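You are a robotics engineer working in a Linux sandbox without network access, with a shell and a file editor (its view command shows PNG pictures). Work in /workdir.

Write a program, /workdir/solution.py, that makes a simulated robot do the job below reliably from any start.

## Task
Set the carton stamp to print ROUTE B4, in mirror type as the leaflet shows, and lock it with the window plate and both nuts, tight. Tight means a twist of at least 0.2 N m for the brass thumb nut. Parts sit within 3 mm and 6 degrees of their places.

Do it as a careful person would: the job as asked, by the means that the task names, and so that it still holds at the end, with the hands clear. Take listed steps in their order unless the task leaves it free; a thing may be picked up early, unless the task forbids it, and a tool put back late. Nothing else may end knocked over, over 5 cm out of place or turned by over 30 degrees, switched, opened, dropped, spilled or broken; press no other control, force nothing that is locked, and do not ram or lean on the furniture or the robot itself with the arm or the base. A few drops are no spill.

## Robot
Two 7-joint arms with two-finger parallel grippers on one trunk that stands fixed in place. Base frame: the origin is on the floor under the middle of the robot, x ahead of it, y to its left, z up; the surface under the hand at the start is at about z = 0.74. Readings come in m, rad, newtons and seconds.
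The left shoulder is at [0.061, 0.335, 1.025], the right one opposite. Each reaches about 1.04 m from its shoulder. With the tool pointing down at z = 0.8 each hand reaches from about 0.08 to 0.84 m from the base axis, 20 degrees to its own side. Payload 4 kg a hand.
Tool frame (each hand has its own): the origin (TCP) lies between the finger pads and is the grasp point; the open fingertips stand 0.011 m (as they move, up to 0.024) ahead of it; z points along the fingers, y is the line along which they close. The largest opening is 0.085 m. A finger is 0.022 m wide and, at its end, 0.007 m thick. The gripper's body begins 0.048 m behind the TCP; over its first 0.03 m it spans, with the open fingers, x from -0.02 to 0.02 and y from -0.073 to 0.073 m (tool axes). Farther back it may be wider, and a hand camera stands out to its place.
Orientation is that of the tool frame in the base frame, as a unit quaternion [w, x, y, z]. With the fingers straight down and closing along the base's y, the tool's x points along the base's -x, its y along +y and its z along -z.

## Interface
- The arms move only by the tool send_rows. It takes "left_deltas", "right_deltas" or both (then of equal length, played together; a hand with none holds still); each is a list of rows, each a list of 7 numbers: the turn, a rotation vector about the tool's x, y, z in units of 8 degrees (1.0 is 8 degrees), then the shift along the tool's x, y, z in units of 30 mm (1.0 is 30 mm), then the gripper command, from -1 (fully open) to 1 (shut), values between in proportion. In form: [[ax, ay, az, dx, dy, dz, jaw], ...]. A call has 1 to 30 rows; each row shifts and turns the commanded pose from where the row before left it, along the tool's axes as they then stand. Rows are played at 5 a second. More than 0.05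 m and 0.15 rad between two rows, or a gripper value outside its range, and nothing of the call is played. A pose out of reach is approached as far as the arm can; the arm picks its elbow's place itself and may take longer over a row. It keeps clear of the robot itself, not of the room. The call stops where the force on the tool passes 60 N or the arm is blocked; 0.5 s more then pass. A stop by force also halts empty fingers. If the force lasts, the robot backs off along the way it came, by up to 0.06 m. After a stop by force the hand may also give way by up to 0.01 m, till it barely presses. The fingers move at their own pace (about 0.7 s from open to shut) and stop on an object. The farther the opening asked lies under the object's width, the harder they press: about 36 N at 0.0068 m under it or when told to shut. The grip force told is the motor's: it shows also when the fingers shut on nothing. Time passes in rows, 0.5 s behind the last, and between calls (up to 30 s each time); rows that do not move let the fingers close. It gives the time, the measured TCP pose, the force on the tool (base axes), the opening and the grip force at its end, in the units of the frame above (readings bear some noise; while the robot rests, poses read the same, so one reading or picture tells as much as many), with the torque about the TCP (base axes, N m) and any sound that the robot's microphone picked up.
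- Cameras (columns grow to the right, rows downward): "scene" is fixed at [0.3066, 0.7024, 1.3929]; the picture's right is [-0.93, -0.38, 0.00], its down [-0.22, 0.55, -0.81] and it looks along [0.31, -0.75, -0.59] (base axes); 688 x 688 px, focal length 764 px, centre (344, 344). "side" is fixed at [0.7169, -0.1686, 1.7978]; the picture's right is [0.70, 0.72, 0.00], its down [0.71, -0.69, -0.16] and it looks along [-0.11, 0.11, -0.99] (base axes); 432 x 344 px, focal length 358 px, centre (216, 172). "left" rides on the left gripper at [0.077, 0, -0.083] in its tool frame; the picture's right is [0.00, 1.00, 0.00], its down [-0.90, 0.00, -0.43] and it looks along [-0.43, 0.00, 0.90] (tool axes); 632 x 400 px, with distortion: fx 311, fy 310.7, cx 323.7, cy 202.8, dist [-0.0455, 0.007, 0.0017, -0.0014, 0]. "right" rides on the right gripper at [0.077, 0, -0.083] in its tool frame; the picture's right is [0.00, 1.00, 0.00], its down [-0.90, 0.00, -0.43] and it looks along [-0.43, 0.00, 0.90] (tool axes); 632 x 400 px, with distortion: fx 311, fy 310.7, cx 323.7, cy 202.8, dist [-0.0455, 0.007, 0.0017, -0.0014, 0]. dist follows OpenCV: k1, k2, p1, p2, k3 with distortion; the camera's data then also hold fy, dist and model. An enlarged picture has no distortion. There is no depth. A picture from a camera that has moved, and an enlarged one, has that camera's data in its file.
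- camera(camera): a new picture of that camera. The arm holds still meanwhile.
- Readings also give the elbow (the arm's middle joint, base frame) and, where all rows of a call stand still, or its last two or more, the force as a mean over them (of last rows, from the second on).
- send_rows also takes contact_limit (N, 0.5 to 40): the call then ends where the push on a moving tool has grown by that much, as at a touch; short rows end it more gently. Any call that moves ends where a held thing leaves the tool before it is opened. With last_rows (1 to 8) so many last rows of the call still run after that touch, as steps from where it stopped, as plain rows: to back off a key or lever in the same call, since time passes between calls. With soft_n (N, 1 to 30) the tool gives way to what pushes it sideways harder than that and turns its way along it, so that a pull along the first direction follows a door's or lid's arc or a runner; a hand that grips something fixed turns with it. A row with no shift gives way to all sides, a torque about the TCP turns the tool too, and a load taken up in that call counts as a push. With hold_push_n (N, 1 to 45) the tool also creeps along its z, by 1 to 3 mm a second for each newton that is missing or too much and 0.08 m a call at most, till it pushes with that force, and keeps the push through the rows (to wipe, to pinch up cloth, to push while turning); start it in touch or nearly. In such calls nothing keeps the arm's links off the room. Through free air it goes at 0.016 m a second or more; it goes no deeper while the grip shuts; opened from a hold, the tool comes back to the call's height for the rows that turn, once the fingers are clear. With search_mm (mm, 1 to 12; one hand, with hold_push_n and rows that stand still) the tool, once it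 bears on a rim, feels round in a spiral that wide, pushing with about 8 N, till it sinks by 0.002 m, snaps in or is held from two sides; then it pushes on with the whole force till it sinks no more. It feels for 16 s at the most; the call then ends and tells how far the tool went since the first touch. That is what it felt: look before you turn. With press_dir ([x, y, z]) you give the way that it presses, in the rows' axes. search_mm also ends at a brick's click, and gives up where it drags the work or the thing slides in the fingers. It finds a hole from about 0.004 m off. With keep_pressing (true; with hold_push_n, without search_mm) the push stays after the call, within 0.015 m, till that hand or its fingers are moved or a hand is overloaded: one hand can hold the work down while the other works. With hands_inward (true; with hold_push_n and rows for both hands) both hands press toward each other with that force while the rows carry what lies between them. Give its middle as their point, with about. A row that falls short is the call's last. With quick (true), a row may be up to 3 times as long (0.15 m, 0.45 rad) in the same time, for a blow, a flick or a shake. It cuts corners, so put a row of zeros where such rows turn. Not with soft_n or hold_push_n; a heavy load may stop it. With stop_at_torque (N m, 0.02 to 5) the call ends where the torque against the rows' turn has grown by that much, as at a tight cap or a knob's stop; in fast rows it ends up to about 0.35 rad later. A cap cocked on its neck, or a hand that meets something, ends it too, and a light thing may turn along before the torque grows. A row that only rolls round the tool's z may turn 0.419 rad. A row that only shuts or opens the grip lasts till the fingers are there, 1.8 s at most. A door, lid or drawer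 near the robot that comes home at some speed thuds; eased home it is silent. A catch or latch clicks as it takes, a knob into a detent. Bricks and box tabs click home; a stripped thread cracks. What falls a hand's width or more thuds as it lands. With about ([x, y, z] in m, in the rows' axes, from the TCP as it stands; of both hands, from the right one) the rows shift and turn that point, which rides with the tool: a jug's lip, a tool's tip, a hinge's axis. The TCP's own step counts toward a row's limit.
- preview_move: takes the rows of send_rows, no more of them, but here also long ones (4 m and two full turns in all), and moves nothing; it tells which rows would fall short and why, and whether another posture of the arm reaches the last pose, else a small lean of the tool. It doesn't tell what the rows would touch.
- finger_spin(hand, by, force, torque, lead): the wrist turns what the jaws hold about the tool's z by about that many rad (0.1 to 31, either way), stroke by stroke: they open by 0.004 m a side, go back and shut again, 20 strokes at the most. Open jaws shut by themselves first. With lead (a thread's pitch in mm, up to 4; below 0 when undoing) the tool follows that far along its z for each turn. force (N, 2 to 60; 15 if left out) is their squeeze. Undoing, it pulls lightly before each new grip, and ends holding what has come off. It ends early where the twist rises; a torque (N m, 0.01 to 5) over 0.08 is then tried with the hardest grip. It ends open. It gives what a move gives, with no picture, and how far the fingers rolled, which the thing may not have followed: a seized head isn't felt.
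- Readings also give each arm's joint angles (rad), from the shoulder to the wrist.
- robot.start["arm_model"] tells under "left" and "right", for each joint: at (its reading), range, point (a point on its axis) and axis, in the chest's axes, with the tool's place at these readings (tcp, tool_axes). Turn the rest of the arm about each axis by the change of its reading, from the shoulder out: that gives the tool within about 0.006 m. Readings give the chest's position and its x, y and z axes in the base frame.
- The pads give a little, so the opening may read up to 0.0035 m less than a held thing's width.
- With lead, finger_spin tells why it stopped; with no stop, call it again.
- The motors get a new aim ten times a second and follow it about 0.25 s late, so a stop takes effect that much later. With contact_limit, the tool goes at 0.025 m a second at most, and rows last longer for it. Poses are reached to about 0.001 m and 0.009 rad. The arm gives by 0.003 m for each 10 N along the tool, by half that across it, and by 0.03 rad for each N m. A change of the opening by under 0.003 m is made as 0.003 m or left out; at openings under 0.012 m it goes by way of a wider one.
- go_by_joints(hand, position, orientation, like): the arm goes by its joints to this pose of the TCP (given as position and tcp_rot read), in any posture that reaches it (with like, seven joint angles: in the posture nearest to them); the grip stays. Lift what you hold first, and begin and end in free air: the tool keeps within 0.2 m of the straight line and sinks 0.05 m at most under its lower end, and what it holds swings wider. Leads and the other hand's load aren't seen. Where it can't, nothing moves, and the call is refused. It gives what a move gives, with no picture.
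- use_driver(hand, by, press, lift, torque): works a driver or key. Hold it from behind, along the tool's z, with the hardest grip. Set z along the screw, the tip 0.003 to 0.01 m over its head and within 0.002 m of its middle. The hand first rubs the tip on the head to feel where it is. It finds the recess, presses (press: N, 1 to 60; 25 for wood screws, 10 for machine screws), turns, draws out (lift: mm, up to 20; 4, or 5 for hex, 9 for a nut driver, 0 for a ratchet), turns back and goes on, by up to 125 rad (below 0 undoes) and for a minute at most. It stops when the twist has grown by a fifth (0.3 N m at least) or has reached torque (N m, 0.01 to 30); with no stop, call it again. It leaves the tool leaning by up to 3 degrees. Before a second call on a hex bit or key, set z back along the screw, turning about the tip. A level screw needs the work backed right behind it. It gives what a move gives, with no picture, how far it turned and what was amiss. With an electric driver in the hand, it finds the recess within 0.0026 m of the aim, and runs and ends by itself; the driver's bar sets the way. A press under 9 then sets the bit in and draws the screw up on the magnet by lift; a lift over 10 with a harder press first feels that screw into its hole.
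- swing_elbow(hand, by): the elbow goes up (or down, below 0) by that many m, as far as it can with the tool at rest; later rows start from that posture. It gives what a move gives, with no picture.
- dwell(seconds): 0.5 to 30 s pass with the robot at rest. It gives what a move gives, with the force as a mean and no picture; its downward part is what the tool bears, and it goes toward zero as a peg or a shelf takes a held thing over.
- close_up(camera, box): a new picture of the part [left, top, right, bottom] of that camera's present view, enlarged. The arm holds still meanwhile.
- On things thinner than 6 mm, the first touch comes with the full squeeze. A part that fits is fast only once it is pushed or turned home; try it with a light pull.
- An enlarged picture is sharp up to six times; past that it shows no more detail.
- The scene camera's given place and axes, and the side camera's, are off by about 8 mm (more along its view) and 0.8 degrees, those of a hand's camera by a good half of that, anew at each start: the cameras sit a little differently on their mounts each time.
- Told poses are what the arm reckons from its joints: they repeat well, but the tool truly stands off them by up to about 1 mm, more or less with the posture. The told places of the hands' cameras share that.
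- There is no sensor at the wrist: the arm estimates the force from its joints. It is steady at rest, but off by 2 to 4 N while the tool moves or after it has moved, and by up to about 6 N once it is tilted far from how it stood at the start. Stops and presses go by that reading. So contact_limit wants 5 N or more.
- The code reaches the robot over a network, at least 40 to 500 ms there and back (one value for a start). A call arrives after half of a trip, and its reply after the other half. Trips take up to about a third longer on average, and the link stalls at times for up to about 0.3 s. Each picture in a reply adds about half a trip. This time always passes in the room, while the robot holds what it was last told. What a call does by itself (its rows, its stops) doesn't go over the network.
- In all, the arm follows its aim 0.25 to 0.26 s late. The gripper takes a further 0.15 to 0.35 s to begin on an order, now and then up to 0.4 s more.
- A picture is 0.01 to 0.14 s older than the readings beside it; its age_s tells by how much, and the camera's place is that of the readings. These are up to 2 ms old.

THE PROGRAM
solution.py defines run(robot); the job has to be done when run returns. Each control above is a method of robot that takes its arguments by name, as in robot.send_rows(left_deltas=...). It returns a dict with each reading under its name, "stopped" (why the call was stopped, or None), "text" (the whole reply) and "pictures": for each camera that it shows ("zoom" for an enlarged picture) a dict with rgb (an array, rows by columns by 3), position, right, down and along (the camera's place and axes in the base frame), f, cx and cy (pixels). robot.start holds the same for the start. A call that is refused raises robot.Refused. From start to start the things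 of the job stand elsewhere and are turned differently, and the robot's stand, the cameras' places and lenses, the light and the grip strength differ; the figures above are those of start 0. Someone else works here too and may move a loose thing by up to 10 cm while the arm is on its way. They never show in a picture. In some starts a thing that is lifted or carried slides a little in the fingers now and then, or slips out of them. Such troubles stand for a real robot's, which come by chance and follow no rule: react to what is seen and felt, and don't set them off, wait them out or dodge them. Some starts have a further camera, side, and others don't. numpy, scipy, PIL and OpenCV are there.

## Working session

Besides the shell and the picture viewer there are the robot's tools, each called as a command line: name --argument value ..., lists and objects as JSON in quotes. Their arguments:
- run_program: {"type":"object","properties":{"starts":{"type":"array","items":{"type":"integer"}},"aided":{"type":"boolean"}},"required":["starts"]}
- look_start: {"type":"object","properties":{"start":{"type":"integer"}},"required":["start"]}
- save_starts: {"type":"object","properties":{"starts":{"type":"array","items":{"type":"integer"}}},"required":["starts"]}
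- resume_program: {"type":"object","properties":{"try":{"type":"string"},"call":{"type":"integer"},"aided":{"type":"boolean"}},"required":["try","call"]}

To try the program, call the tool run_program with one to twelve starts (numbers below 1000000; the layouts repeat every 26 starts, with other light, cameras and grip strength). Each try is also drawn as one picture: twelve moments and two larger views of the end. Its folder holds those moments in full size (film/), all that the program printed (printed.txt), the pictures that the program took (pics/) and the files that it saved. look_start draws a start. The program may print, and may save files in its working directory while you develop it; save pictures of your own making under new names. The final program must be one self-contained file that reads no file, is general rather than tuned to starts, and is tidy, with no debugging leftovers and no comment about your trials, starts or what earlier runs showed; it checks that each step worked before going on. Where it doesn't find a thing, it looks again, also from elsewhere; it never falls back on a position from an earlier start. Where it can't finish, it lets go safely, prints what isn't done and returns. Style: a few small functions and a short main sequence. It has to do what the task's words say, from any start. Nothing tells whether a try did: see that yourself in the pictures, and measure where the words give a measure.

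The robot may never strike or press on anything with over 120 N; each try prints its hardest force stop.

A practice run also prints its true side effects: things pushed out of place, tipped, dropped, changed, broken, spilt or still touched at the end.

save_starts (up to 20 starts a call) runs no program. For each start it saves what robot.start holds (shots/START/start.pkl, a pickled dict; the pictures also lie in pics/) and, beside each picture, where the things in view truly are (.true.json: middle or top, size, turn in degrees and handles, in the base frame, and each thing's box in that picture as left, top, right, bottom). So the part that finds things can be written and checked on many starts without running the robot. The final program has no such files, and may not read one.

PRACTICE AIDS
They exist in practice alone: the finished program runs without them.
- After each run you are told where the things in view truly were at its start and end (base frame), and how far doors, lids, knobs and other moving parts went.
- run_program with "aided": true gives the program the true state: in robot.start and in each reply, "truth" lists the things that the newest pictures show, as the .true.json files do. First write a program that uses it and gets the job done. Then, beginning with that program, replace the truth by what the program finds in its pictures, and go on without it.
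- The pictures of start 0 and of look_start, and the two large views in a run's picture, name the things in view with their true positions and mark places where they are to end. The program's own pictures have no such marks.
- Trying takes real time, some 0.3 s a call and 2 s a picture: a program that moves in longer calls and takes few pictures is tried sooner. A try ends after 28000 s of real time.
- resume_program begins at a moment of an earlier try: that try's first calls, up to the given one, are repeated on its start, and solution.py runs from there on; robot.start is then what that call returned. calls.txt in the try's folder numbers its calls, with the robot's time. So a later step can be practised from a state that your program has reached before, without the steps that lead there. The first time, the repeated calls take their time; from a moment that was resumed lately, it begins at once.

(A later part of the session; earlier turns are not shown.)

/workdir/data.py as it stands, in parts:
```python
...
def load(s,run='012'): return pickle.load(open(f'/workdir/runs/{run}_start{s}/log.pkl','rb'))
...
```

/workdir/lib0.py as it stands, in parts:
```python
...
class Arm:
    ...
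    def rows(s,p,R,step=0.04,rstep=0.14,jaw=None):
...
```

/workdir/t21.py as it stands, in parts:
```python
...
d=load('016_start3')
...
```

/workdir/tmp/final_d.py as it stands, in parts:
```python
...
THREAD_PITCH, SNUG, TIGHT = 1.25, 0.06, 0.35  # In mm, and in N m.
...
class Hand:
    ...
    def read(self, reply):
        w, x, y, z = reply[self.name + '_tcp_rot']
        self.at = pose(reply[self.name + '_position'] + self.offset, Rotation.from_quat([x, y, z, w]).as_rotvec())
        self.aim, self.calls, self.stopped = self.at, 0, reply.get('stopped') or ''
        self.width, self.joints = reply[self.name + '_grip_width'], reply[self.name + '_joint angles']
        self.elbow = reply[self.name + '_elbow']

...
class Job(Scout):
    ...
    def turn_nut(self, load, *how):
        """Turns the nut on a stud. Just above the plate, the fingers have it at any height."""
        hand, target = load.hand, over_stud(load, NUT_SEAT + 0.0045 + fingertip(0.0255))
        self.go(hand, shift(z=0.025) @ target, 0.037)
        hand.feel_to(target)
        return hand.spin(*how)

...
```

```bash
cd /workdir && sed -n 900,1401p solution.py
```

```text
    def strays(self, view, kind, radius):
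        """Places where a view shows a kind's colour though no such thing is known there; the likeliest last."""
        sketch = self.sketch(view, shift(0.65, 0, TABLE + 0.008), (0.4, 0.6), 0.002, kind)
        blur, least = (20, 0.07) if kind == 'plate' else (4, 0.3)
        places = []
        for point in sketch.points[peaks(sketch.votes > 0, blur, least)]:
            ray = np.linspace(point, view.pose[:3, 3], 100)
            place = ray[np.flatnonzero(np.r_[True, clearances(ray[1:], self.solids(self.stamp)) < 0.005])[-1]]
            near = any(norm((place - point)[:2]) < radius for point in self.trail)
            x, y, _ = apply(inv(self.stamp), place)
            hidden = self.leaflet is not None and apply(inv(self.leaflet), place)[1] > 0
            if near and x < WALL - 0.05 and y > -TABLE_EDGE and not hidden:
                places.append(place)
        return sorted(places, key=lambda place: -norm(place - self.trail[-1]))

    def pose_cost(self, hand, T, grasp, solids, budget=np.inf):
        """Infinite where the hand would not reach or not fit; else higher the more awkward it is."""
        if not hand.reaches(T, 0.02) or not hand.reaches(hand.lean(raised(T)), 0.02):
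            return np.inf
        cost = hand.strain(T)
        for width, least, ample in ((grasp.opening, 0.0015, 0.007), (grasp.width, 0.0005, 0.0035)):
            if cost > budget:
                return np.inf
            points = apply(hand.lean(T), gripper_points(width))
            if points[:, 2].min() < TABLE + 0.0005 or (room := clearances(points, solids).min()) < least:
                return np.inf
            cost += max(ample - room, 0) / 0.0013
        # Beyond the ground that the job's things stand on, the room is not known.
        hull = ConvexHull([thing.pose[:2, 3] for thing in self.things] + [T[:2, 3], (0.3, 0.4), (0.3, -0.4)])
        astray = (points[points[:, 2] < 0.91, :2] @ hull.equations[:, :2].T + hull.equations[:, 2]).max()
        cost += 6 * sum(distance < 0.012 and angle < 25 for distance, angle in (gap(T, old) for old in self.tried))
        return cost + max(astray - 0.055, 0) / 0.01

    def free_spots(self, thing, facing):
        """Costs and poses for setting a thing down in front of the stamp, upright if that can be done."""
        solids, plate = self.solids(self.stamp, thing), thing.kind == 'plate'
        foot = (PLATE if plate else circle(0.01, 0))[:, [0, 1, 4]] @ self.stamp[:3, :3].T
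        places = grid(np.arange(0.44, 0.6, 0.02), ruler(0.16, 0.02), [TABLE]).reshape(-1, 3)
        room = np.minimum(clearances(places[:, None] + foot, solids).min(1), 0.06)
        room -= 0.05 * norm(places[:, :2] - (0.52, 0), axis=1)
        best = [places[np.where(half, room, -1).argmax()] for half in (places[:, 1] > 0, places[:, 1] < 0)]
        lies = [(0, np.eye(4))]
        if thing.fallen:
            lies += MAKESHIFTS[thing.kind] + ([] if plate else [(30, pose(turn=rotvec(thing.pose)))])
        spots = []
        for place, (cost, lie), yaw in itertools.product(best, lies, range(0, 360, 180 if plate else 30)):
            T = on_table(thing.kind, pose(place, rotvec(self.stamp)) @ spin('z', yaw) @ lie)
            # A lying thing is best stood up with its top toward the robot.
            cost += 2 + 2 * T[0, 2] if cost else gap(T, thing.pose if plate else facing)[1] / (20 if plate else 180)
            spots.append((cost, T))
        return spots

    def plan(self, hands, thing, places):
        """Hand, grasp and goal: one of places(hand) if a grasp suits both ends, else a free spot."""
        spots = [(6 + cost, T) for cost, T in self.free_spots(thing, places(hands[0])[0])]
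        drop = shift(z=0.016 if thing.kind == 'plate' else 0)
        best, chosen = np.inf, None
        for rank, options in enumerate(grasps(thing)):
            final = rank == 0
            for hand in () if final and thing.fallen else hands:
                goals = [(0, T) for T in places(hand)] if final else spots
                solids, least = self.solids(hand.stamp, thing), min(cost for cost, _ in goals)
                for grasp in sorted(options, key=lambda option: option.cost):
                    if grasp.cost + least > best:
                        break
                    cost = grasp.cost
                    cost += self.pose_cost(hand, thing.pose @ grasp.closing, grasp, solids, best - least - cost)
                    for extra, goal in goals if cost + least < best and not snags(thing, grasp) else ():
                        total = cost + extra
                        total += self.pose_cost(hand, drop @ goal @ grasp.holding, grasp, solids, best - total)
                        if total < best:
                            best, chosen = total, Load(hand, thing, grasp, thing.pose, goal, final, inv(grasp.holding))
            if best < (6, 20, np.inf)[rank]:
                break
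        if chosen is None:
            self.miss(thing)
            raise Failed(f'no hand can get at {thing.name}')
        return chosen


@dataclass
class Load:
    """A thing to be carried to a goal; inside is its pose in the tool's frame."""
    hand: Hand
    thing: Thing
    grasp: Grasp
    origin: np.ndarray
    goal: np.ndarray
    final: bool
    inside: np.ndarray


# ---------------------------------------------------------------- looking about

SURVEY = [((0.67, 0.17, 1.06), 25), ((0.53, 0.10, 1.04), 15)]
FURTHER_SURVEY = [((0.62, 0.02, 1.04), 25), ((0.72, 0.30, 1.04), 30), ((0.50, 0.30, 1.02), 10), ((0.44, 0.20, 1.02), 0)]
CALIBRATION = [((0, 0.03, 0.08), 270, 0), ((0, 0.07, 0.16), 180, 20), ((0, -0.05, 0.10), 180, 15),
               ((0, 0.0, 0.07), 90, 0), ((-0.01, -0.025, 0.16), 90, -10), ((-0.02, 0.04, 0.08), 30, 0)]
FIND = {'block': find_block, 'nut': find_nut}


class Scout:
    """Moves the hands' cameras about and keeps the bench up to date."""

    def __init__(self, robot):
        self.bench, self.hands = Bench(), [Hand(robot, 'left'), Hand(robot, 'right')]

    def go(self, hand, T, opening=0.085):
        """Takes an empty hand there, with the other one out of the way."""
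        self.hands[hand is self.hands[0]].park()
        if hand.flipped:
            hand.park()
        if gap(hand.at, T)[0] > 0.01:
            hand.rise()
        hand.grip(opening)
        hand.travel(T)

    def overviews(self, hands, *rounds):
        for poses, hand in itertools.product(rounds, hands):
            for position, tilt in poses:
                self.go(hand, tool(np.multiply(position, (1, hand.side, 1)), 180, tilt))
                yield hand, hand.look()

    def viewpoints(self, point, back, height=TRAVEL_HEIGHT):
        """Hands and poses, so far back from a point, from which it can be seen."""
        solids, options = self.bench.solids(self.bench.stamp), []
        for hand, yaw in itertools.product(self.hands, range(0, 360, 30)):
            T = hand.lean(shift(*point[:2]) @ spin('z', yaw) @ tool((-back, 0, height)))
            clear = clearances(apply(T, gripper_points(0.085)), solids).min() > 0.02
            if clear and hand.reaches(T) and self.bench.in_sight(point, (T @ MOUNT)[:3, 3]):
                options.append((hand, T))
        return options

    def measure_stamp(self, hand):
        """Each arm measures the stamp for itself, and on it the mount of its camera."""
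        for _, view in self.overviews([hand], SURVEY, FURTHER_SURVEY):
            score, stamp = find_stamp(view, shift(0.65, 0, STAMP_TOP) @ spin('z', -90), 0.3, range(-40, 41, 4))
            if score > 0.7:
                hand.white, views = hand.white * np.median(view.rgb.reshape(-1, 3), 0), []
                with contextlib.suppress(Failed):
                    for offset, yaw, tilt in CALIBRATION:
                        hand.move(tool(stamp[:3, 3] + np.multiply(offset, (1, hand.side, 1)), yaw * hand.side, tilt))
                        views.append(hand.look(stamp[:3, 3], 0.11))
                    hand.stamp, hand.correction = calibrate(views, stamp)
                    return hand.stamp
                hand.park()
        raise Failed('the stamp cannot be made out')

    def get_ready(self):
        bench = self.bench
        for hand in self.hands:
            bench.stamp = self.measure_stamp(hand)
            for _, view in self.overviews([hand], SURVEY):
                score, leaflet = find_leaflet(view, hand.stamp)
                if score > bench.leaflet_score:
                    bench.leaflet_score, bench.leaflet = score, leaflet
                near = hand.stamp @ shift(z=PLATE_REST - STAMP_TOP)
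                if bench.rest is None and (plate := find_plate(view, near, 0.3, range(-45, 46, 3))):
                    bench.rest = plate.pose
                    bench.note(plate)
                self.scan(hand, view)

    def scan(self, hand, view):
        """Notes the blocks and nuts that stand in a view and are not known yet, each from an enlarged picture."""
        bench = self.bench
        for kind, find in FIND.items():
            for point in spots(view, kind):
                new = all(norm(point[:2] - thing.pose[:2, 3]) > 0.012 for thing in bench.things)
                if new and bench.in_sight(point + 0.006 * UP, view.pose[:3, 3]):
                    if thing := find(hand.look(point), point):
                        bench.note(thing)

    def inspect(self, point, kind):
        """Makes out from three sides how a stray thing lies, and notes it."""
        half, height = (0.2, 1.04) if kind == 'plate' else (0.04, TRAVEL_HEIGHT)
        triples = itertools.combinations(self.viewpoints(point + 0.01 * UP, 0.09, height), 3)
        triples, views = [triple for triple in triples if triple[0][0] is triple[2][0]], []
        for hand, T in max(triples, key=spread, default=()):
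            self.go(hand, T)
            views.append(hand.look(point, half + 0.015))
        thing = views and find_stray([self.bench.portrait(view, point, half, kind) for view in views], kind, point)
        if thing and slant(thing.pose).round() in {'block': [0], 'nut': [0, 180]}.get(kind, []):
            thing = next(filter(None, (FIND[kind](view, thing.pose[:3, 3]) for view in views)), None)
        if thing:
            self.bench.note(thing)

    def locate(self, name, goal):
        """The thing of this name that is nearest to the goal, or a fallen block that may be it."""
        bench, kind, inspected = self.bench, kind_of(name), []
        hands = self.hands[::-1] if bench.trail and bench.trail[-1][1] < 0 else self.hands
        looks = ((*look, radius) for radius in (0.35, 0.8) for look in self.overviews(hands, SURVEY, FURTHER_SURVEY))
        strays = []
        while not (known := bench.named(name) or bench.named(kind)):
            if strays:
                point = strays.pop()
                if all(norm(point - other) > 0.02 for other in inspected):
                    inspected.append(point)
                    self.inspect(point, kind)
            elif look := next(looks, None):
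                hand, view, radius = look
                self.scan(hand, view)
                strays = bench.strays(view, kind, radius)
            else:
                raise Failed(f'{name} is not in sight')
        return min(known, key=lambda thing: gap(thing.pose, goal)[0])

    def find_front(self, block):
        """An O looks the same upside down; only its front bears a label."""
        options = []
        for face in (block.pose, block.pose @ spin('z', 180)):
            label = apply(face, (0, -0.012, 0.018))
            options += [(unit((T @ MOUNT)[:3, 3] - label) @ face[:3, 1] + T[2, 2], hand, T, face)
                        for hand, T in self.viewpoints(label, 0.04)]
        for _, hand, T, face in sorted(options, key=lambda option: option[0])[:5]:
            self.go(hand, T)
            block.pose = face
            if not self.look_again(hand, block):
                return
            contrast = label_contrast(hand.look(block.middle), block.pose)
            if not 0.2 < contrast < 0.35:
                block.pose, block.front_known = block.pose @ spin('z', 180 * (contrast < 0.3)), True
                return
        raise Failed('the label of the O cannot be made out')

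    def look_again(self, hand, thing):
        """Tells whether the thing is still where it was, and brings its pose up to date."""
        view = hand.look()
        if thing.kind == 'plate':
            seen = find_plate(view, thing.pose, 0.02, range(-10, 11, 2))
        else:
            seen = FIND[thing.kind](hand.look(thing.middle), thing.pose[:3, 3], 0.6)
        there = False
        if seen and seen.name == thing.name:
            turns = {'nut': range(360), 'O': (0, 180)}.get(thing.name, [0])
            now = min((seen.pose @ spin('z', turn) for turn in turns), key=lambda T: gap(T, thing.pose)[1])
            thing.pose, there = now, gap(now, thing.pose)[1] < 15
        if not there:
            self.bench.miss(thing)
        self.scan(hand, view)
        return there


def spread(viewpoints):
    return min(gap(A, B)[1] for (_, A), (_, B) in itertools.combinations(viewpoints, 2))


# ---------------------------------------------------------------- handling

PECKS = sorted(grid(ruler(0.002, 0.001), ruler(0.002, 0.001)).reshape(-1, 3), key=norm)[:21]


def lower(load, rim, pecks=PECKS):
    """Lowers the held thing to its goal; where it meets the rim above that, it tries again a little aside."""
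    hand, target = load.hand, load.goal @ inv(load.inside)
    # The thing may have slid down between the fingers, and fingers that reach below it land first.
    slack, tips = 0.0065, apply(target, gripper_points(load.grasp.width))[:, 2].min()
    if load.goal[2, 3] > STAMP_TOP:
        slack += np.clip(STAMP_TOP - tips, 0, 0.012)
    hand.travel(shift(z=rim + 0.012) @ target)
    for index, peck in enumerate(pecks):
        target = load.goal @ pose(peck) @ inv(load.inside)
        if index:
            hand.move(shift(z=rim + 0.008) @ target, 0.01)
        hand.feel_to(shift(z=-0.014) @ target)
        height = hand.at[2, 3] - target[2, 3]
        if height < -0.006:
            break
        if height < slack:
            return
    raise Failed(f'{load.thing.name} does not go into its place')


def set_down(load):
    hand, target = load.hand, load.goal @ inv(load.inside)
    hand.travel(shift(z=0.02) @ target)
    hand.feel_to(shift(z=-0.01) @ target)
    hand.release()


def over_stud(load, height):
    return pose((*load.goal[:2, 3], STAMP_TOP + height), rotvec(load.goal @ load.grasp.holding))


class Job(Scout):
    """The steps of the job."""

    def __init__(self, robot):
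        super().__init__(robot)
        self.spare = {}

    def pick(self, thing, places):
        """One try at taking a thing; gives the load, or None if the plan has to be made anew."""
        bench = self.bench
        if thing.name == 'O' and not thing.front_known:
            return self.find_front(thing)
        goal = places(self.hands[0])[0]
        if thing.kind == 'nut' and norm(apply(inv(goal), thing.middle)[:2]) < 0.007:
            # It may have caught the thread, so it is not pulled off but turned where it is.
            thing.pose, thing.fallen = goal, False
            return bench.plan(self.hands, thing, places)
        load = bench.plan(self.hands, thing, places)
        hand, grasp, hover = load.hand, load.grasp, shift(z=0.11)
        self.go(hand, eased(hover @ thing.pose @ grasp.closing, 0.3), grasp.opening)
        there = thing.fallen or self.look_again(hand, thing)
        load.origin, target = thing.pose, thing.pose @ grasp.closing
        bench.tried.append(target)
        if not there or bench.pose_cost(hand, target, grasp, bench.solids(hand.stamp, thing)) == np.inf:
            return None
        hand.move(hover @ target)
        if not thing.fallen:
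            hand.move(shift(z=0.04) @ target, 0.02)
        if not hand.feel_to(target, 10):
            hand.move(shift(z=0.0007) @ hand.at)
        if hand.at[2, 3] < target[2, 3] + 0.003:
            hand.grip(0)
        if abs(hand.width - grasp.width + 0.0005) > (0.002 if load.final else 0.005):
            hand.release()
            bench.miss(thing)
            return None
        # The pads centre and square the thing; along them it stays as it stood.
        off = inv(hand.at) @ target
        load.inside = pose(off[:3, 3] * (1, 0, 1), rotvec(off) * (0, 1, 0)) @ load.inside
        hand.load = load
        return load

    def bring(self, name, places, put):
        """Fetches a thing and has put() set it into one of its places; starts over where that goes wrong."""
        patience, reason = 20, f'{name} could not be taken'
        while patience > 0:
            load = None
            try:
                load = self.pick(self.locate(name, places(self.hands[0])[0]), places)
                if load and load.final:
                    put(load)
                    load.thing.placed, self.bench.tried = True, []
                    return load
                if load:
                    set_down(load)
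                    load.thing.pose = load.goal
                    if load.thing.fallen:
                        self.bench.miss(load.thing)
            except Lost:
                self.spare = self.spare or {spare.name: spare.pose for spare in self.bench.things
                                            if spare.name in set(GLYPHS) - set(TEXT)}
                self.bench.miss(load.thing, (load.hand.at if load.hand.load else load.goal)[:3, 3])
                load.hand.release()
            except Failed as trouble:
                patience, reason = patience - 4, trouble
                self.let_go()
            patience -= 1
        raise Failed(reason)

    def let_go(self):
        """Puts what is held back where it was taken, or else straight down, and lifts the hands."""
        for hand in self.hands:
            if load := hand.load:
                load.goal = load.thing.pose = load.origin
                self.bench.miss(load.thing)
                with contextlib.suppress(Lost):
                    try:
                        set_down(load)
                    except Failed:
                        hand.feel_to(shift(z=TABLE - hand.at[2, 3]) @ hand.at)
                self.bench.trail.append(hand.at[:3, 3])
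            hand.release()

    def feel_height(self, hand, T, opening):
        """How far above the origin of the tool pose T the fingertips meet something."""
        target = T @ shift(z=-fingertip(opening))
        self.go(hand, shift(z=0.025) @ target, opening)
        hand.feel_to(shift(z=-0.006) @ target)
        height = hand.at[2, 3] - target[2, 3]
        hand.rise()
        return height

    def set_type(self, index):
        def put(load):
            lower(load, POCKET_DEPTH)
            load.hand.release()
            top = load.goal @ shift(z=0.0348)
            for hand, T in [(load.hand, load.hand.aim)] + self.viewpoints(top[:3, 3] + 0.004 * UP, 0.0)[::4]:
                self.go(hand, T)
                view = hand.look(top[:3, 3])
                score, name, seen = match(view, top, FACES, 0.0005, orange, 0.003, (0, 180))
                if score > 0.6 and name == TEXT[index] and (name == 'O' or gap(seen, top)[1] < 90):
                    load.thing.pose = load.goal
                    return
            raise Lost

        self.bring(TEXT[index], lambda hand: [hand.stamp @ shift((3 - index) * POCKET_PITCH, 0, -POCKET_DEPTH)], put)

    def lay_plate(self):
        def put(load):
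            # The fingertips land on the stamp first; from there the studs guide the plate down.
            lower(load, 0.024)
            load.hand.release()
            load.thing.pose = load.goal
            options = [(hand, hand.stamp @ shift(z=NUT_SEAT) @ spin('z', yaw) @ DOWN)
                       for hand in self.hands for yaw in (0, 180)]
            hand, T = min(options, key=lambda option: option[0].strain(option[1]))
            if not any(abs(self.feel_height(hand, T, 0.028)) < 0.0035 for _ in range(2)):
                raise Lost

        self.bring('plate', lambda hand: [hand.stamp @ shift(z=PLATE_SEAT)], put)

    def turn_nut(self, load, *how):
        """Turns the nut on a stud. Just above the plate, the fingers have it at any height."""
        hand, target = load.hand, over_stud(load, NUT_SEAT + 0.0045 + fingertip(0.0255))
        self.go(hand, shift(z=0.025) @ target, 0.037)
        hand.feel_to(target)
        return hand.spin(*how)

    def nut_height(self, load):
        """How far a nut stands above its seat."""
        return self.feel_height(load.hand, over_stud(load, NUT_SEAT + 0.013), 0)

    def run_down(self, load):
        """Sets a nut on its stud and turns it till it meets the plate; takes it off again if it does not."""
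        hand, free_spins = load.hand, 0
        try:
            if hand.load:
                lower(load, 0, PECKS[:1])
                hand.spin(12.5, SNUG)
        except Lost:
            # Lost right over the stud, it may have landed on it.
            if norm((hand.at - load.goal)[:2, 3]) > 0.01:
                raise
            hand.release()
        for _ in range(10):
            twist = self.turn_nut(load, 12.5, SNUG)
            free_spins += not twist
            if hand.width < 0.023:
                raise Lost
            if (twist or free_spins > 3) and self.nut_height(load) < LEVEL:
                load.thing.pose = shift(z=NUT_SEAT - STUD_TOP) @ load.goal
                return
        for _ in range(5):
            self.turn_nut(load, -12.5, 1, 60)
            if hand.jaw == 1:
                hand.load = load
                break
        raise Failed('a nut does not run down its stud')

    def start_nut(self, side):
        def studs(hand):
            return [hand.stamp @ shift(STUD_X * side, 0, STUD_TOP) @ spin('z', yaw) for yaw in range(0, 360, 30)]

        return self.bring('nut', studs, self.run_down)

    def tighten(self, load):
        """Turns a nut till the twist is felt, or till the hardest grip has slipped round it for two turns."""
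        felt = any(self.turn_nut(load, 7, TIGHT, 60) > 0.3 for _ in range(2))
        return felt or load.hand.width > 0.023

    def seat_nuts(self):
        """One nut alone would tip the plate, so the first is eased off till the second is down too."""
        first = self.start_nut(1)
        self.turn_nut(first, -5.5, 1)
        second = self.start_nut(-1)
        # A tipped plate has to be set right now: once tight, the nuts lever each other fast.
        if self.nut_height(first) > self.nut_height(second) + LEVEL:
            self.turn_nut(second, -12.5, 1)
            self.run_down(first)
            self.turn_nut(first, -5.5, 1)
            self.run_down(second)
        return second, first

    def lock(self):
        nuts = self.seat_nuts()
        for _ in range(2):
            tight = [self.tighten(load) for load in nuts * 2]
            heights = [self.nut_height(load) for load in nuts]
            if all(tight[2:]) and max(heights) < LEVEL and np.ptp(heights) < TIPPED:
                return
        raise Failed('the nuts do not come tight with the plate level')

    def tidy_up(self):
        """Puts back any spare type that a falling thing has knocked."""
        for name, home in self.spare.items():
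            for thing in self.bench.named(name):
                self.bench.miss(thing)
            distance, angle = gap(self.locate(name, home).pose, home)
            if distance > 0.03 or angle > 20:
                self.bring(name, lambda hand: [home], set_down)


def run(robot):
    job = Job(robot)
    steps = {'finding the stamp and the parts': job.get_ready}
    steps.update({f'setting the {name}': functools.partial(job.set_type, index) for index, name in enumerate(TEXT)})
    steps.update({'laying the plate': job.lay_plate, 'tightening the nuts': job.lock, 'tidying up': job.tidy_up})
    try:
        for step in list(steps):
            steps[step]()
            del steps[step]
        print('The stamp is set to ROUTE B4 and locked.')
    except Exception as trouble:
        print(f'Stopped: {trouble}. Not done: {", ".join(steps)}.')
    for hand in job.hands:
        with contextlib.suppress(Failed, robot.Refused):
            job.let_go()
            hand.park()
```

```bash
cd /workdir && ls runs/050_start8017 runs/049_start8017 | head -30; echo ---; cat runs/050_start8017/printed.txt | cut -c1-400 | head -60; echo ---; cat t52.py; echo ---; cat build.sh; ls src tmp | head -80
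```

```text
runs/049_start8017:
calls.txt
film
film.png
pics
printed.txt
solution.py

runs/050_start8017:
calls.txt
film
film.png
printed.txt
solution.py
---
right 0.2 rolled 0.646 the twist at the wrist rose to the torque asked for
right 0.25 rolled 3.002 None
left 0.2 rolled 0.663 the twist at the wrist rose to the torque asked for
left 0.25 rolled 0.035 the twist at the wrist rose to the torque asked for
---
import sys,glob,re
for p in sorted(glob.glob(f'runs/{sys.argv[1]}_*')):
    rows=[l.split() for l in open(p+'/calls.txt') if re.match(r'\d+ [\d.]+ s',l)]
    t=[float(r[1]) for r in rows]
    d=[round(t[i]-t[i-1]) for i,r in enumerate(rows) if r[3]=='finger_spin']
    print(p[9:],d)
---
#!/bin/sh
cd /workdir
if [ "$1" = final ]; then cat src/[a-y]_*.py | grep -vE '^\s*note\(' > solution.py; else cat src/[a-z]_*.py > solution.py; fi
python -m py_compile solution.py; rm -rf __pycache__; wc -l solution.py
src:
a_geometry.py
b_vision.py
c_find.py
d_hand.py
e_plan.py
f_job.py
z_dev.py

tmp:
00_stamp.png
01_stampz.png
02_stamp.png
03_stampz.png
04_stamp.png
05_stampz.png
06_stamp.png
07_stampz.png
08_stamp.png
09_stampz.png
10_stamp.png
11_stampz.png
12_stamp.png
13_stampz.png
14_stamp.png
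15_stampz.png
16_U.png
17_U.png
18_U.png
19_U.png
20_U.png
21_nut.png
22_nut.png
23_finger.png
24_finger.png
25_finger.png
26_finger.png
27_finger.png
28_plate.png
29_plate.png
30_grip.png
31_grip.png
a.png
a.txt
b.txt
dev.txt
f_job_old.py
final_a.py
final_b.py
final_c.py
final_d.py
measure_twist.py
src_023
src_029
src_v1
src_v2a
```

```bash
cd /workdir && for d in runs/049_*; do echo "$d: $(cat $d/printed.txt | tail -1)"; stat -c '%y' $d/printed.txt; done; echo; grep -n finger_spin runs/049_start8017/calls.txt | cut -c1-220; echo; grep -n finger_spin runs/049_start8016/calls.txt | cut -c1-220; tail -3 runs/049_start8017/calls.txt | cut -c1-200
```

```text
runs/049_start8008: The stamp is set to ROUTE B4 and locked.
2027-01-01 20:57:25.464649090 +0000
runs/049_start8009: The stamp is set to ROUTE B4 and locked.
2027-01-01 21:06:13.732671372 +0000
runs/049_start8010: The stamp is set to ROUTE B4 and locked.
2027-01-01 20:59:23.660694522 +0000
runs/049_start8011: The stamp is set to ROUTE B4 and locked.
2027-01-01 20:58:22.232730916 +0000
runs/049_start8012: The stamp is set to ROUTE B4 and locked.
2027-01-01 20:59:13.760653658 +0000
runs/049_start8013: The stamp is set to ROUTE B4 and locked.
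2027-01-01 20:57:36.456649554 +0000
runs/049_start8014: The stamp is set to ROUTE B4 and locked.
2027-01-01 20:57:39.592649686 +0000
runs/049_start8015: The stamp is set to ROUTE B4 and locked.
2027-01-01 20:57:07.940648351 +0000
runs/049_start8016: The stamp is set to ROUTE B4 and locked.
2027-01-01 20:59:42.698544609 +0000
runs/049_start8017: The stamp is set to ROUTE B4 and locked.
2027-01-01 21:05:23.012669232 +0000
runs/049_start8018: The stamp is set to ROUTE B4 and locked.
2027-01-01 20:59:29.844654336 +0000
runs/049_start8019: The stamp is set to ROUTE B4 and locked.
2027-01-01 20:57:00.617328430 +0000

269:269 493.2 s finger_spin
277:277 566.5 s finger_spin
285:285 639.1 s finger_spin
293:293 687.0 s finger_spin
304:304 730.8 s finger_spin
321:321 816.9 s finger_spin
329:329 895.5 s finger_spin
335:335 977.8 s finger_spin
355:355 1054.4 s finger_spin
361:361 1107.3 s finger_spin
367:367 1183.9 s finger_spin
373:373 1250.4 s finger_spin
379:379 1299.6 s finger_spin
385:385 1351.1 s finger_spin
391:391 1414.2 s finger_spin
397:397 1479.7 s finger_spin

235:235 464.2 s finger_spin
243:243 539.2 s finger_spin
251:251 614.1 s finger_spin
257:257 653.4 s finger_spin
268:268 698.5 s finger_spin
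285:285 795.5 s finger_spin
291:291 870.5 s finger_spin
297:297 940.5 s finger_spin
321:321 1035.6 s finger_spin
329:329 1066.2 s finger_spin
337:337 1122.3 s finger_spin
343:343 1164.0 s finger_spin
351:351 1193.5 s finger_spin
409 1501.2 s send_rows
410 1503.8 s send_rows
411 1504.5 s send_rows
```

```bash
cd /workdir && grep -rhoE "(the twist[^|,;]*|[^|]{0,60}[0-9.]+ N m[^|]{0,60})" runs/*/printed.txt | sed -E 's/[0-9]+\.[0-9]+/#/g' | sort | uniq -c | sort -rn | head -20; echo; grep -n "TIGHT\|def tighten\|def lock" -n src/*.py; sed -n '/def tighten/,/def seat_nuts/p;/def lock/,/def tidy_up/p' src/f_job.py; sed -n '/    def spin/,/def look/p' src/d_hand.py; cat src/z_dev.py | head -80
```

```text
      5 the twist at the wrist rose to the torque asked for
      2 the twist at the wrist rose to the torque asked for']
      2 the twist at the wrist rose to the torque asked for M [#
      1 the twist at the wrist rose to the torque asked for # 3 [#
      1 the twist at the wrist rose to the torque asked for # 2 [#

src/a_geometry.py:23:THREAD_PITCH, SNUG, TIGHT = 1.25, 0.06, 0.35  # In mm, and in N m.
src/f_job.py:369:    def tighten(self, load):
src/f_job.py:371:        felt = any(self.turn_nut(load, 7, TIGHT, 60) > 0.3 for _ in range(2))
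src/f_job.py:387:    def lock(self):
    def tighten(self, load):
        """Turns a nut till the twist is felt, or till the hardest grip has slipped round it for two turns."""
        felt = any(self.turn_nut(load, 7, TIGHT, 60) > 0.3 for _ in range(2))
        return felt or load.hand.width > 0.023

    def seat_nuts(self):
    def lock(self):
        nuts = self.seat_nuts()
        for _ in range(2):
            tight = [self.tighten(load) for load in nuts * 2]
            heights = [self.nut_height(load) for load in nuts]
            if all(tight[2:]) and max(heights) < LEVEL and np.ptp(heights) < TIPPED:
                return
        raise Failed('the nuts do not come tight with the plate level')

    def tidy_up(self):
    def spin(self, by, torque, force=15):
        """Turns the nut between the fingers; gives the twist that stopped it, or 0."""
        self.load, lead = None, THREAD_PITCH if by > 0 else -THREAD_PITCH
        reply = self.robot.finger_spin(hand=self.name, by=by, lead=lead, torque=torque, force=force)
        self.read(reply)
        note('spin', by, torque, reply['fingers rolled'], self.stopped, self.width, self.at[2, 3] * 1000 - 800)
        self.jaw = 1 if reply[self.name + '_grasp_force'] > 5 else 1 - 2 * self.width / 0.085
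        told = re.search(r'([\d.]+) N m', self.stopped)
        return float(told[1]) if told else torque * ('twist' in self.stopped)

    def look(self, point=None, half=0.03):


import pickle, traceback, time as _time
_LOG = []
_F = open('dev.txt', 'w')
_R = {'t': 0, 'n': 0, 'truth': None}
def _fmt(x):
    if isinstance(x, (float, np.floating)): return '%.4g' % x
    if isinstance(x, np.ndarray): return np.array2string(x, precision=3 if abs(x).max() < 1 and len(x) == 3 and x[2] > 0.7 else 1, suppress_small=True)
    if isinstance(x, (tuple, list)): return '(' + ' '.join(map(_fmt, x)) + ')'
    return str(x).replace('stopped in ', '')[:90]
def note(*a):
    _F.write('#%d t%.0f ' % (_R['n'], _R['t']) + ' '.join(map(_fmt, a)) + '\n'); _F.flush()
    _LOG.append(('note', _R['n'], a))
class _Spy:
    def __init__(self, robot): self._r = robot; self.start = robot.start; self.Refused = robot.Refused
    def __getattr__(self, name):
        f = getattr(self._r, name)
        def g(**k):
            r = f(**k); _R['n'] += 1; _R['t'] = r.get('t', _R['t'])
            _LOG.append((name, _R['n'], {a: b for a, b in k.items()}, {a: b for a, b in r.items() if a != 'pictures'}, {c: {a: b for a, b in p.items() if a != 'rgb'} for c, p in r.get('pictures', {}).items()}))
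            if 'pictures' in r and 'zoom' in r['pictures']: _PICS[_R['n']] = cv2.imencode('.png', r['pictures']['zoom']['rgb'])[1]
            s = r.get('stopped')
            if s and 'changed by as much' not in s and 'sank' not in s and 'twist' not in s: note('STOP', name, s)
            return r
        return g
_PICS = {}
DROP = {}
SKIP = ()
_play = Hand.play
_D = {'rng': None, 'load': None, 'left': None, 'done': {}}
def _dropping(self, way, **options):
    load = self.load
    if load is not None and DROP and not options and load.final and self.aim[2, 3] + way[-1][2, 3] > 1.68:
        name = load.thing.name
        if _D['load'] is not load:
            _D['load'], _D['left'] = load, None
            if _D['done'].get(name, 0) < DROP.get(name, 0):
                _D['done'][name] = _D['done'].get(name, 0) + 1
                _D['left'] = _D['rng'].integers(3, 10 + max(int(gap(load.origin, load.goal)[0] / 0.035), int(gap(load.origin, load.goal)[1] / 7)))
        if _D['left'] is not None:
            if _D['left'] < len(way) or way[-1][2, 3] < self.aim[2, 3] - 0.01:
                k = max(1, min(int(_D['left']), len(way) - 1)); _D['left'] = None; self.load = None
                _play(self, way[:k]); self.jaw = 1 - 2 * (self.width + 0.012) / 0.085; _play(self, (way[k:] + way[-1:] * 4)[:4]); self.jaw = 1
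                note('INJECTED', name); raise Lost
            _D['left'] -= len(way)
    return _play(self, way, **options)
Hand.play = _dropping
ONSTUD = False
_spin = Hand.spin
def _spinning(self, by, torque, force=15):
    if ONSTUD and self.load:
        _D['stud'] = _D.get('stud', 0) + 1
        if _D['stud'] <= 2: note('INJECTED on stud'); raise Lost
    return _spin(self, by, torque, force)
Hand.spin = _spinning
_run = run
_Job = Job
class Job(_Job):
    def __init__(self, robot):
        _Job.__init__(self, robot); _R['job'] = self
        for name in SKIP: setattr(self, name, lambda *a: None)
def run(robot):
    _D['rng'] = np.random.default_rng(int(abs(robot.start['left_position'][0]) * 1e6))
    try:
        _run(_Spy(robot))
    except Exception:
        note('CRASH'); _F.write(traceback.format_exc()); _F.flush(); print(traceback.format_exc()[-300:])
    finally:
        j = _R['job']
        pickle.dump(dict(log=_LOG, pics=_PICS, cal={h.name: (h.white, h.correction, h.stamp) for h in j.hands}), open('log.pkl', 'wb'))
```

```bash
cd /workdir && grep -rhE "spin" runs/04[0-8]_*/printed.txt runs/03[0-9]_*/printed.txt 2>/dev/null | cut -c1-220 | grep -E "0\.35|N m" | head -40
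```

```text
(no output)
```

```bash
cd /workdir && grep -hE " spin " runs/*/dev.txt | sed -E 's/^#[0-9]+ t[0-9]+ //' | awk '{ $4=""; $NF=""; $(NF-1)=""; print }' | sed -E 's/ +/ /g' | sort | uniq -c | sort -rn | head -40; echo; for f in $(grep -lE " spin 7 0.35" runs/*/dev.txt | tail -60); do n=$(grep -cE " spin 7 0.35" $f); m=$(grep -E " spin 7 0.35" $f | grep -c twist); [ "$n" != "$m" ] && echo "$f $m/$n"; done
```

```text
    237 spin 12.5 0.06 
    181 spin 7 0.35 the twist at the wrist rose to the torque asked for 
    133 spin 12.5 12.5 
    104 spin 12.5 0.06 the twist at the wrist rose to the torque asked for 
     52 spin -5.5 1 
     27 spin 7 0.35 
     27 spin -5.5 -5.498 
     14 spin 12.5 12.04 
      8 spin 12.5 0.017 
      7 spin 12.5 12.39 
      6 spin 12.5 1.85 
      6 spin 12.5 0.367 
      6 spin 12.5 0.035 
      5 spin 12.5 4.276 
      5 spin 12.5 11.87 
      5 spin -8 1 
      4 spin 12.5 4.451 
      4 spin 12.5 12.22 
      4 spin 12.5 11.43 
      4 spin 12.5 0.96 
      4 spin 12.5 0.297 
      4 spin -8 -7.994 
      4 spin -12.5 1 
      3 spin 12.5 11.52 
      3 spin 12.5 0.716 
      3 spin 12.5 0.471 
      3 spin 12.5 0.384 
      3 spin -20 1 
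      2 spin [-0.1 0.3 
      2 spin 12.5 6.772 
      2 spin 12.5 4.625 
      2 spin 12.5 4.328 
      2 spin 12.5 4.259 
      2 spin 12.5 3.892 
      2 spin 12.5 3.543 
      2 spin 12.5 2.234 
      2 spin 12.5 2.217 
      2 spin 12.5 12.5 0.0389 1 
      2 spin 12.5 11.36 
      2 spin 12.5 11.08 

runs/026_start110/dev.txt 2/7
runs/027_start106/dev.txt 4/5
runs/028_start2013/dev.txt 3/5
runs/028_start2025/dev.txt 2/6
runs/036_start4013/dev.txt 11/16
runs/037_start4013/dev.txt 2/6
runs/038_start4013/dev.txt 1/7
runs/047_start7007/dev.txt 8/9
```

```bash
cd /workdir && cat > t64.py <<'E'
import pickle,glob,collections,re,numpy as np
seen=collections.Counter(); rows=[]
for p in sorted(glob.glob('runs/*/log.pkl')):
    try: L=pickle.load(open(p,'rb'))['log']
    except Exception as e: continue
    g={'left':0,'right':0}; sp={'left':[], 'right':[]}
    for e in L:
        if e[0]=='note' or len(e)<4: continue
        r=e[3]
        for h in g: g[h]=max(g[h], r.get(h+'_grasp_force',0) or 0)
        if e[0]=='finger_spin':
            seen[re.sub(r'[\d.]+','#',str(r.get('stopped')))]+=1
            if e[2]['torque']>0.2 and e[2]['by']>0: sp[e[2]['hand']].append('T' if r.get('stopped') else '-')
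    if sp['left'] or sp['right']: rows.append((round(min(g.values()),1), p[5:-8], ''.join(sp['left']), ''.join(sp['right'])))
for k,v in seen.most_common(): print(v,k)
for r in sorted(rows)[:32]: print(r)
print(len(rows))
E
python t64.py
```

```text
463 None
400 the twist at the wrist rose to the torque asked for
2 it turns too hard, or the strokes slip, at about # N m
2 the grip shut on nothing
1 it has come off its thread and is still held
(21.2, '026_start110', '', '--T-----TT')
(21.3, '023_start110', '', 'TTT')
(22.3, '021_start46', 'TT', 'T')
(24.2, '037_start4013', 'T--', '--T')
(24.4, '028_start2025', '----', 'TT')
(24.4, '036_start4013', 'TTT-T--T', '-TT-TTTT')
(24.4, '038_start4013', '--T', '----')
(25.2, '028_start2007', 'TT', 'TT')
(25.2, '045_start6034', 'TT', 'TT')
(25.4, '027_start106', '-TT', 'TT')
(26.3, '023_start111', '--TT-', 'TTTT')
(26.4, '028_start2013', 'TT--T', '')
(27.1, '027_start118', 'TT', 'TT')
(27.3, '029_start3014', 'TT', 'TT')
(27.5, '023_start118', 'TTTT', '-T')
(27.8, '015_start1', 'T', 'T')
(28.4, '023_start119', 'TT', 'T')
(29.3, '029_start3004', 'TT', 'TT')
(29.5, '019_start14', 'TT', 'T')
(30.3, '021_start49', 'TT', 'T')
(30.3, '029_start3000', 'TT', 'TT')
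(30.4, '023_start116', 'TT', 'T')
(30.4, '029_start3010', 'TTTT', '')
(31.4, '022_start72', 'TTT', '')
(31.4, '038_start4020', 'TTTT', '')
(31.9, '045_start6043', 'TTTT', '')
(32.0, '048_start6043', 'TTTT', '')
(33.2, '048_start6019', 'TT', 'TT')
(35.1, '021_start56', 'TT', 'T')
(35.1, '029_start3002', 'TT', 'TT')
(35.4, '029_start3012', 'TT', 'TT')
(36.2, '029_start3001', 'TTTT', '')
65
```

```bash
cd /workdir && python - <<'E'
p='src/a_geometry.py'; s=open(p).read()
old="THREAD_PITCH, SNUG, TIGHT = 1.25, 0.06, 0.35  # In mm, and in N m."
if old in s:
    open(p,'w').write(s.replace(old,"THREAD_PITCH, SNUG, TIGHT, FIRM = 1.25, 0.06, 0.2, 0.35  # In mm, and in N m."))
p='src/f_job.py'; s=open(p).read()
old='''        """Turns a nut till the twist is felt, or till the hardest grip has slipped round it for two turns."""
        felt = any(self.turn_nut(load, 7, TIGHT, 60) > 0.3 for _ in range(2))
        return felt or load.hand.width > 0.023
'''
new='''        """Turns a nut well past tight, or till the grip slips; tells whether it was felt to be tight."""
        return any(self.turn_nut(load, 7, twist, 60) >= TIGHT for twist in (FIRM, FIRM, TIGHT, TIGHT))
'''
if old in s: open(p,'w').write(s.replace(old,new))
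E
./build.sh final && diff tmp/final_d.py solution.py; cp solution.py tmp/final_e.py; md5sum tmp/final_e.py; ./build.sh
```

```text
1400 solution.py
23c23
< THREAD_PITCH, SNUG, TIGHT = 1.25, 0.06, 0.35  # In mm, and in N m.
---
> THREAD_PITCH, SNUG, TIGHT, FIRM = 1.25, 0.06, 0.2, 0.35  # In mm, and in N m.
1350,1352c1350,1351
<         """Turns a nut till the twist is felt, or till the hardest grip has slipped round it for two turns."""
<         felt = any(self.turn_nut(load, 7, TIGHT, 60) > 0.3 for _ in range(2))
<         return felt or load.hand.width > 0.023
---
>         """Turns a nut well past tight, or till the grip slips; tells whether it was felt to be tight."""
>         return any(self.turn_nut(load, 7, twist, 60) >= TIGHT for twist in (FIRM, FIRM, TIGHT, TIGHT))
053cd312a5c8f4c065494466e084a7f3  tmp/final_e.py
1489 solution.py
```

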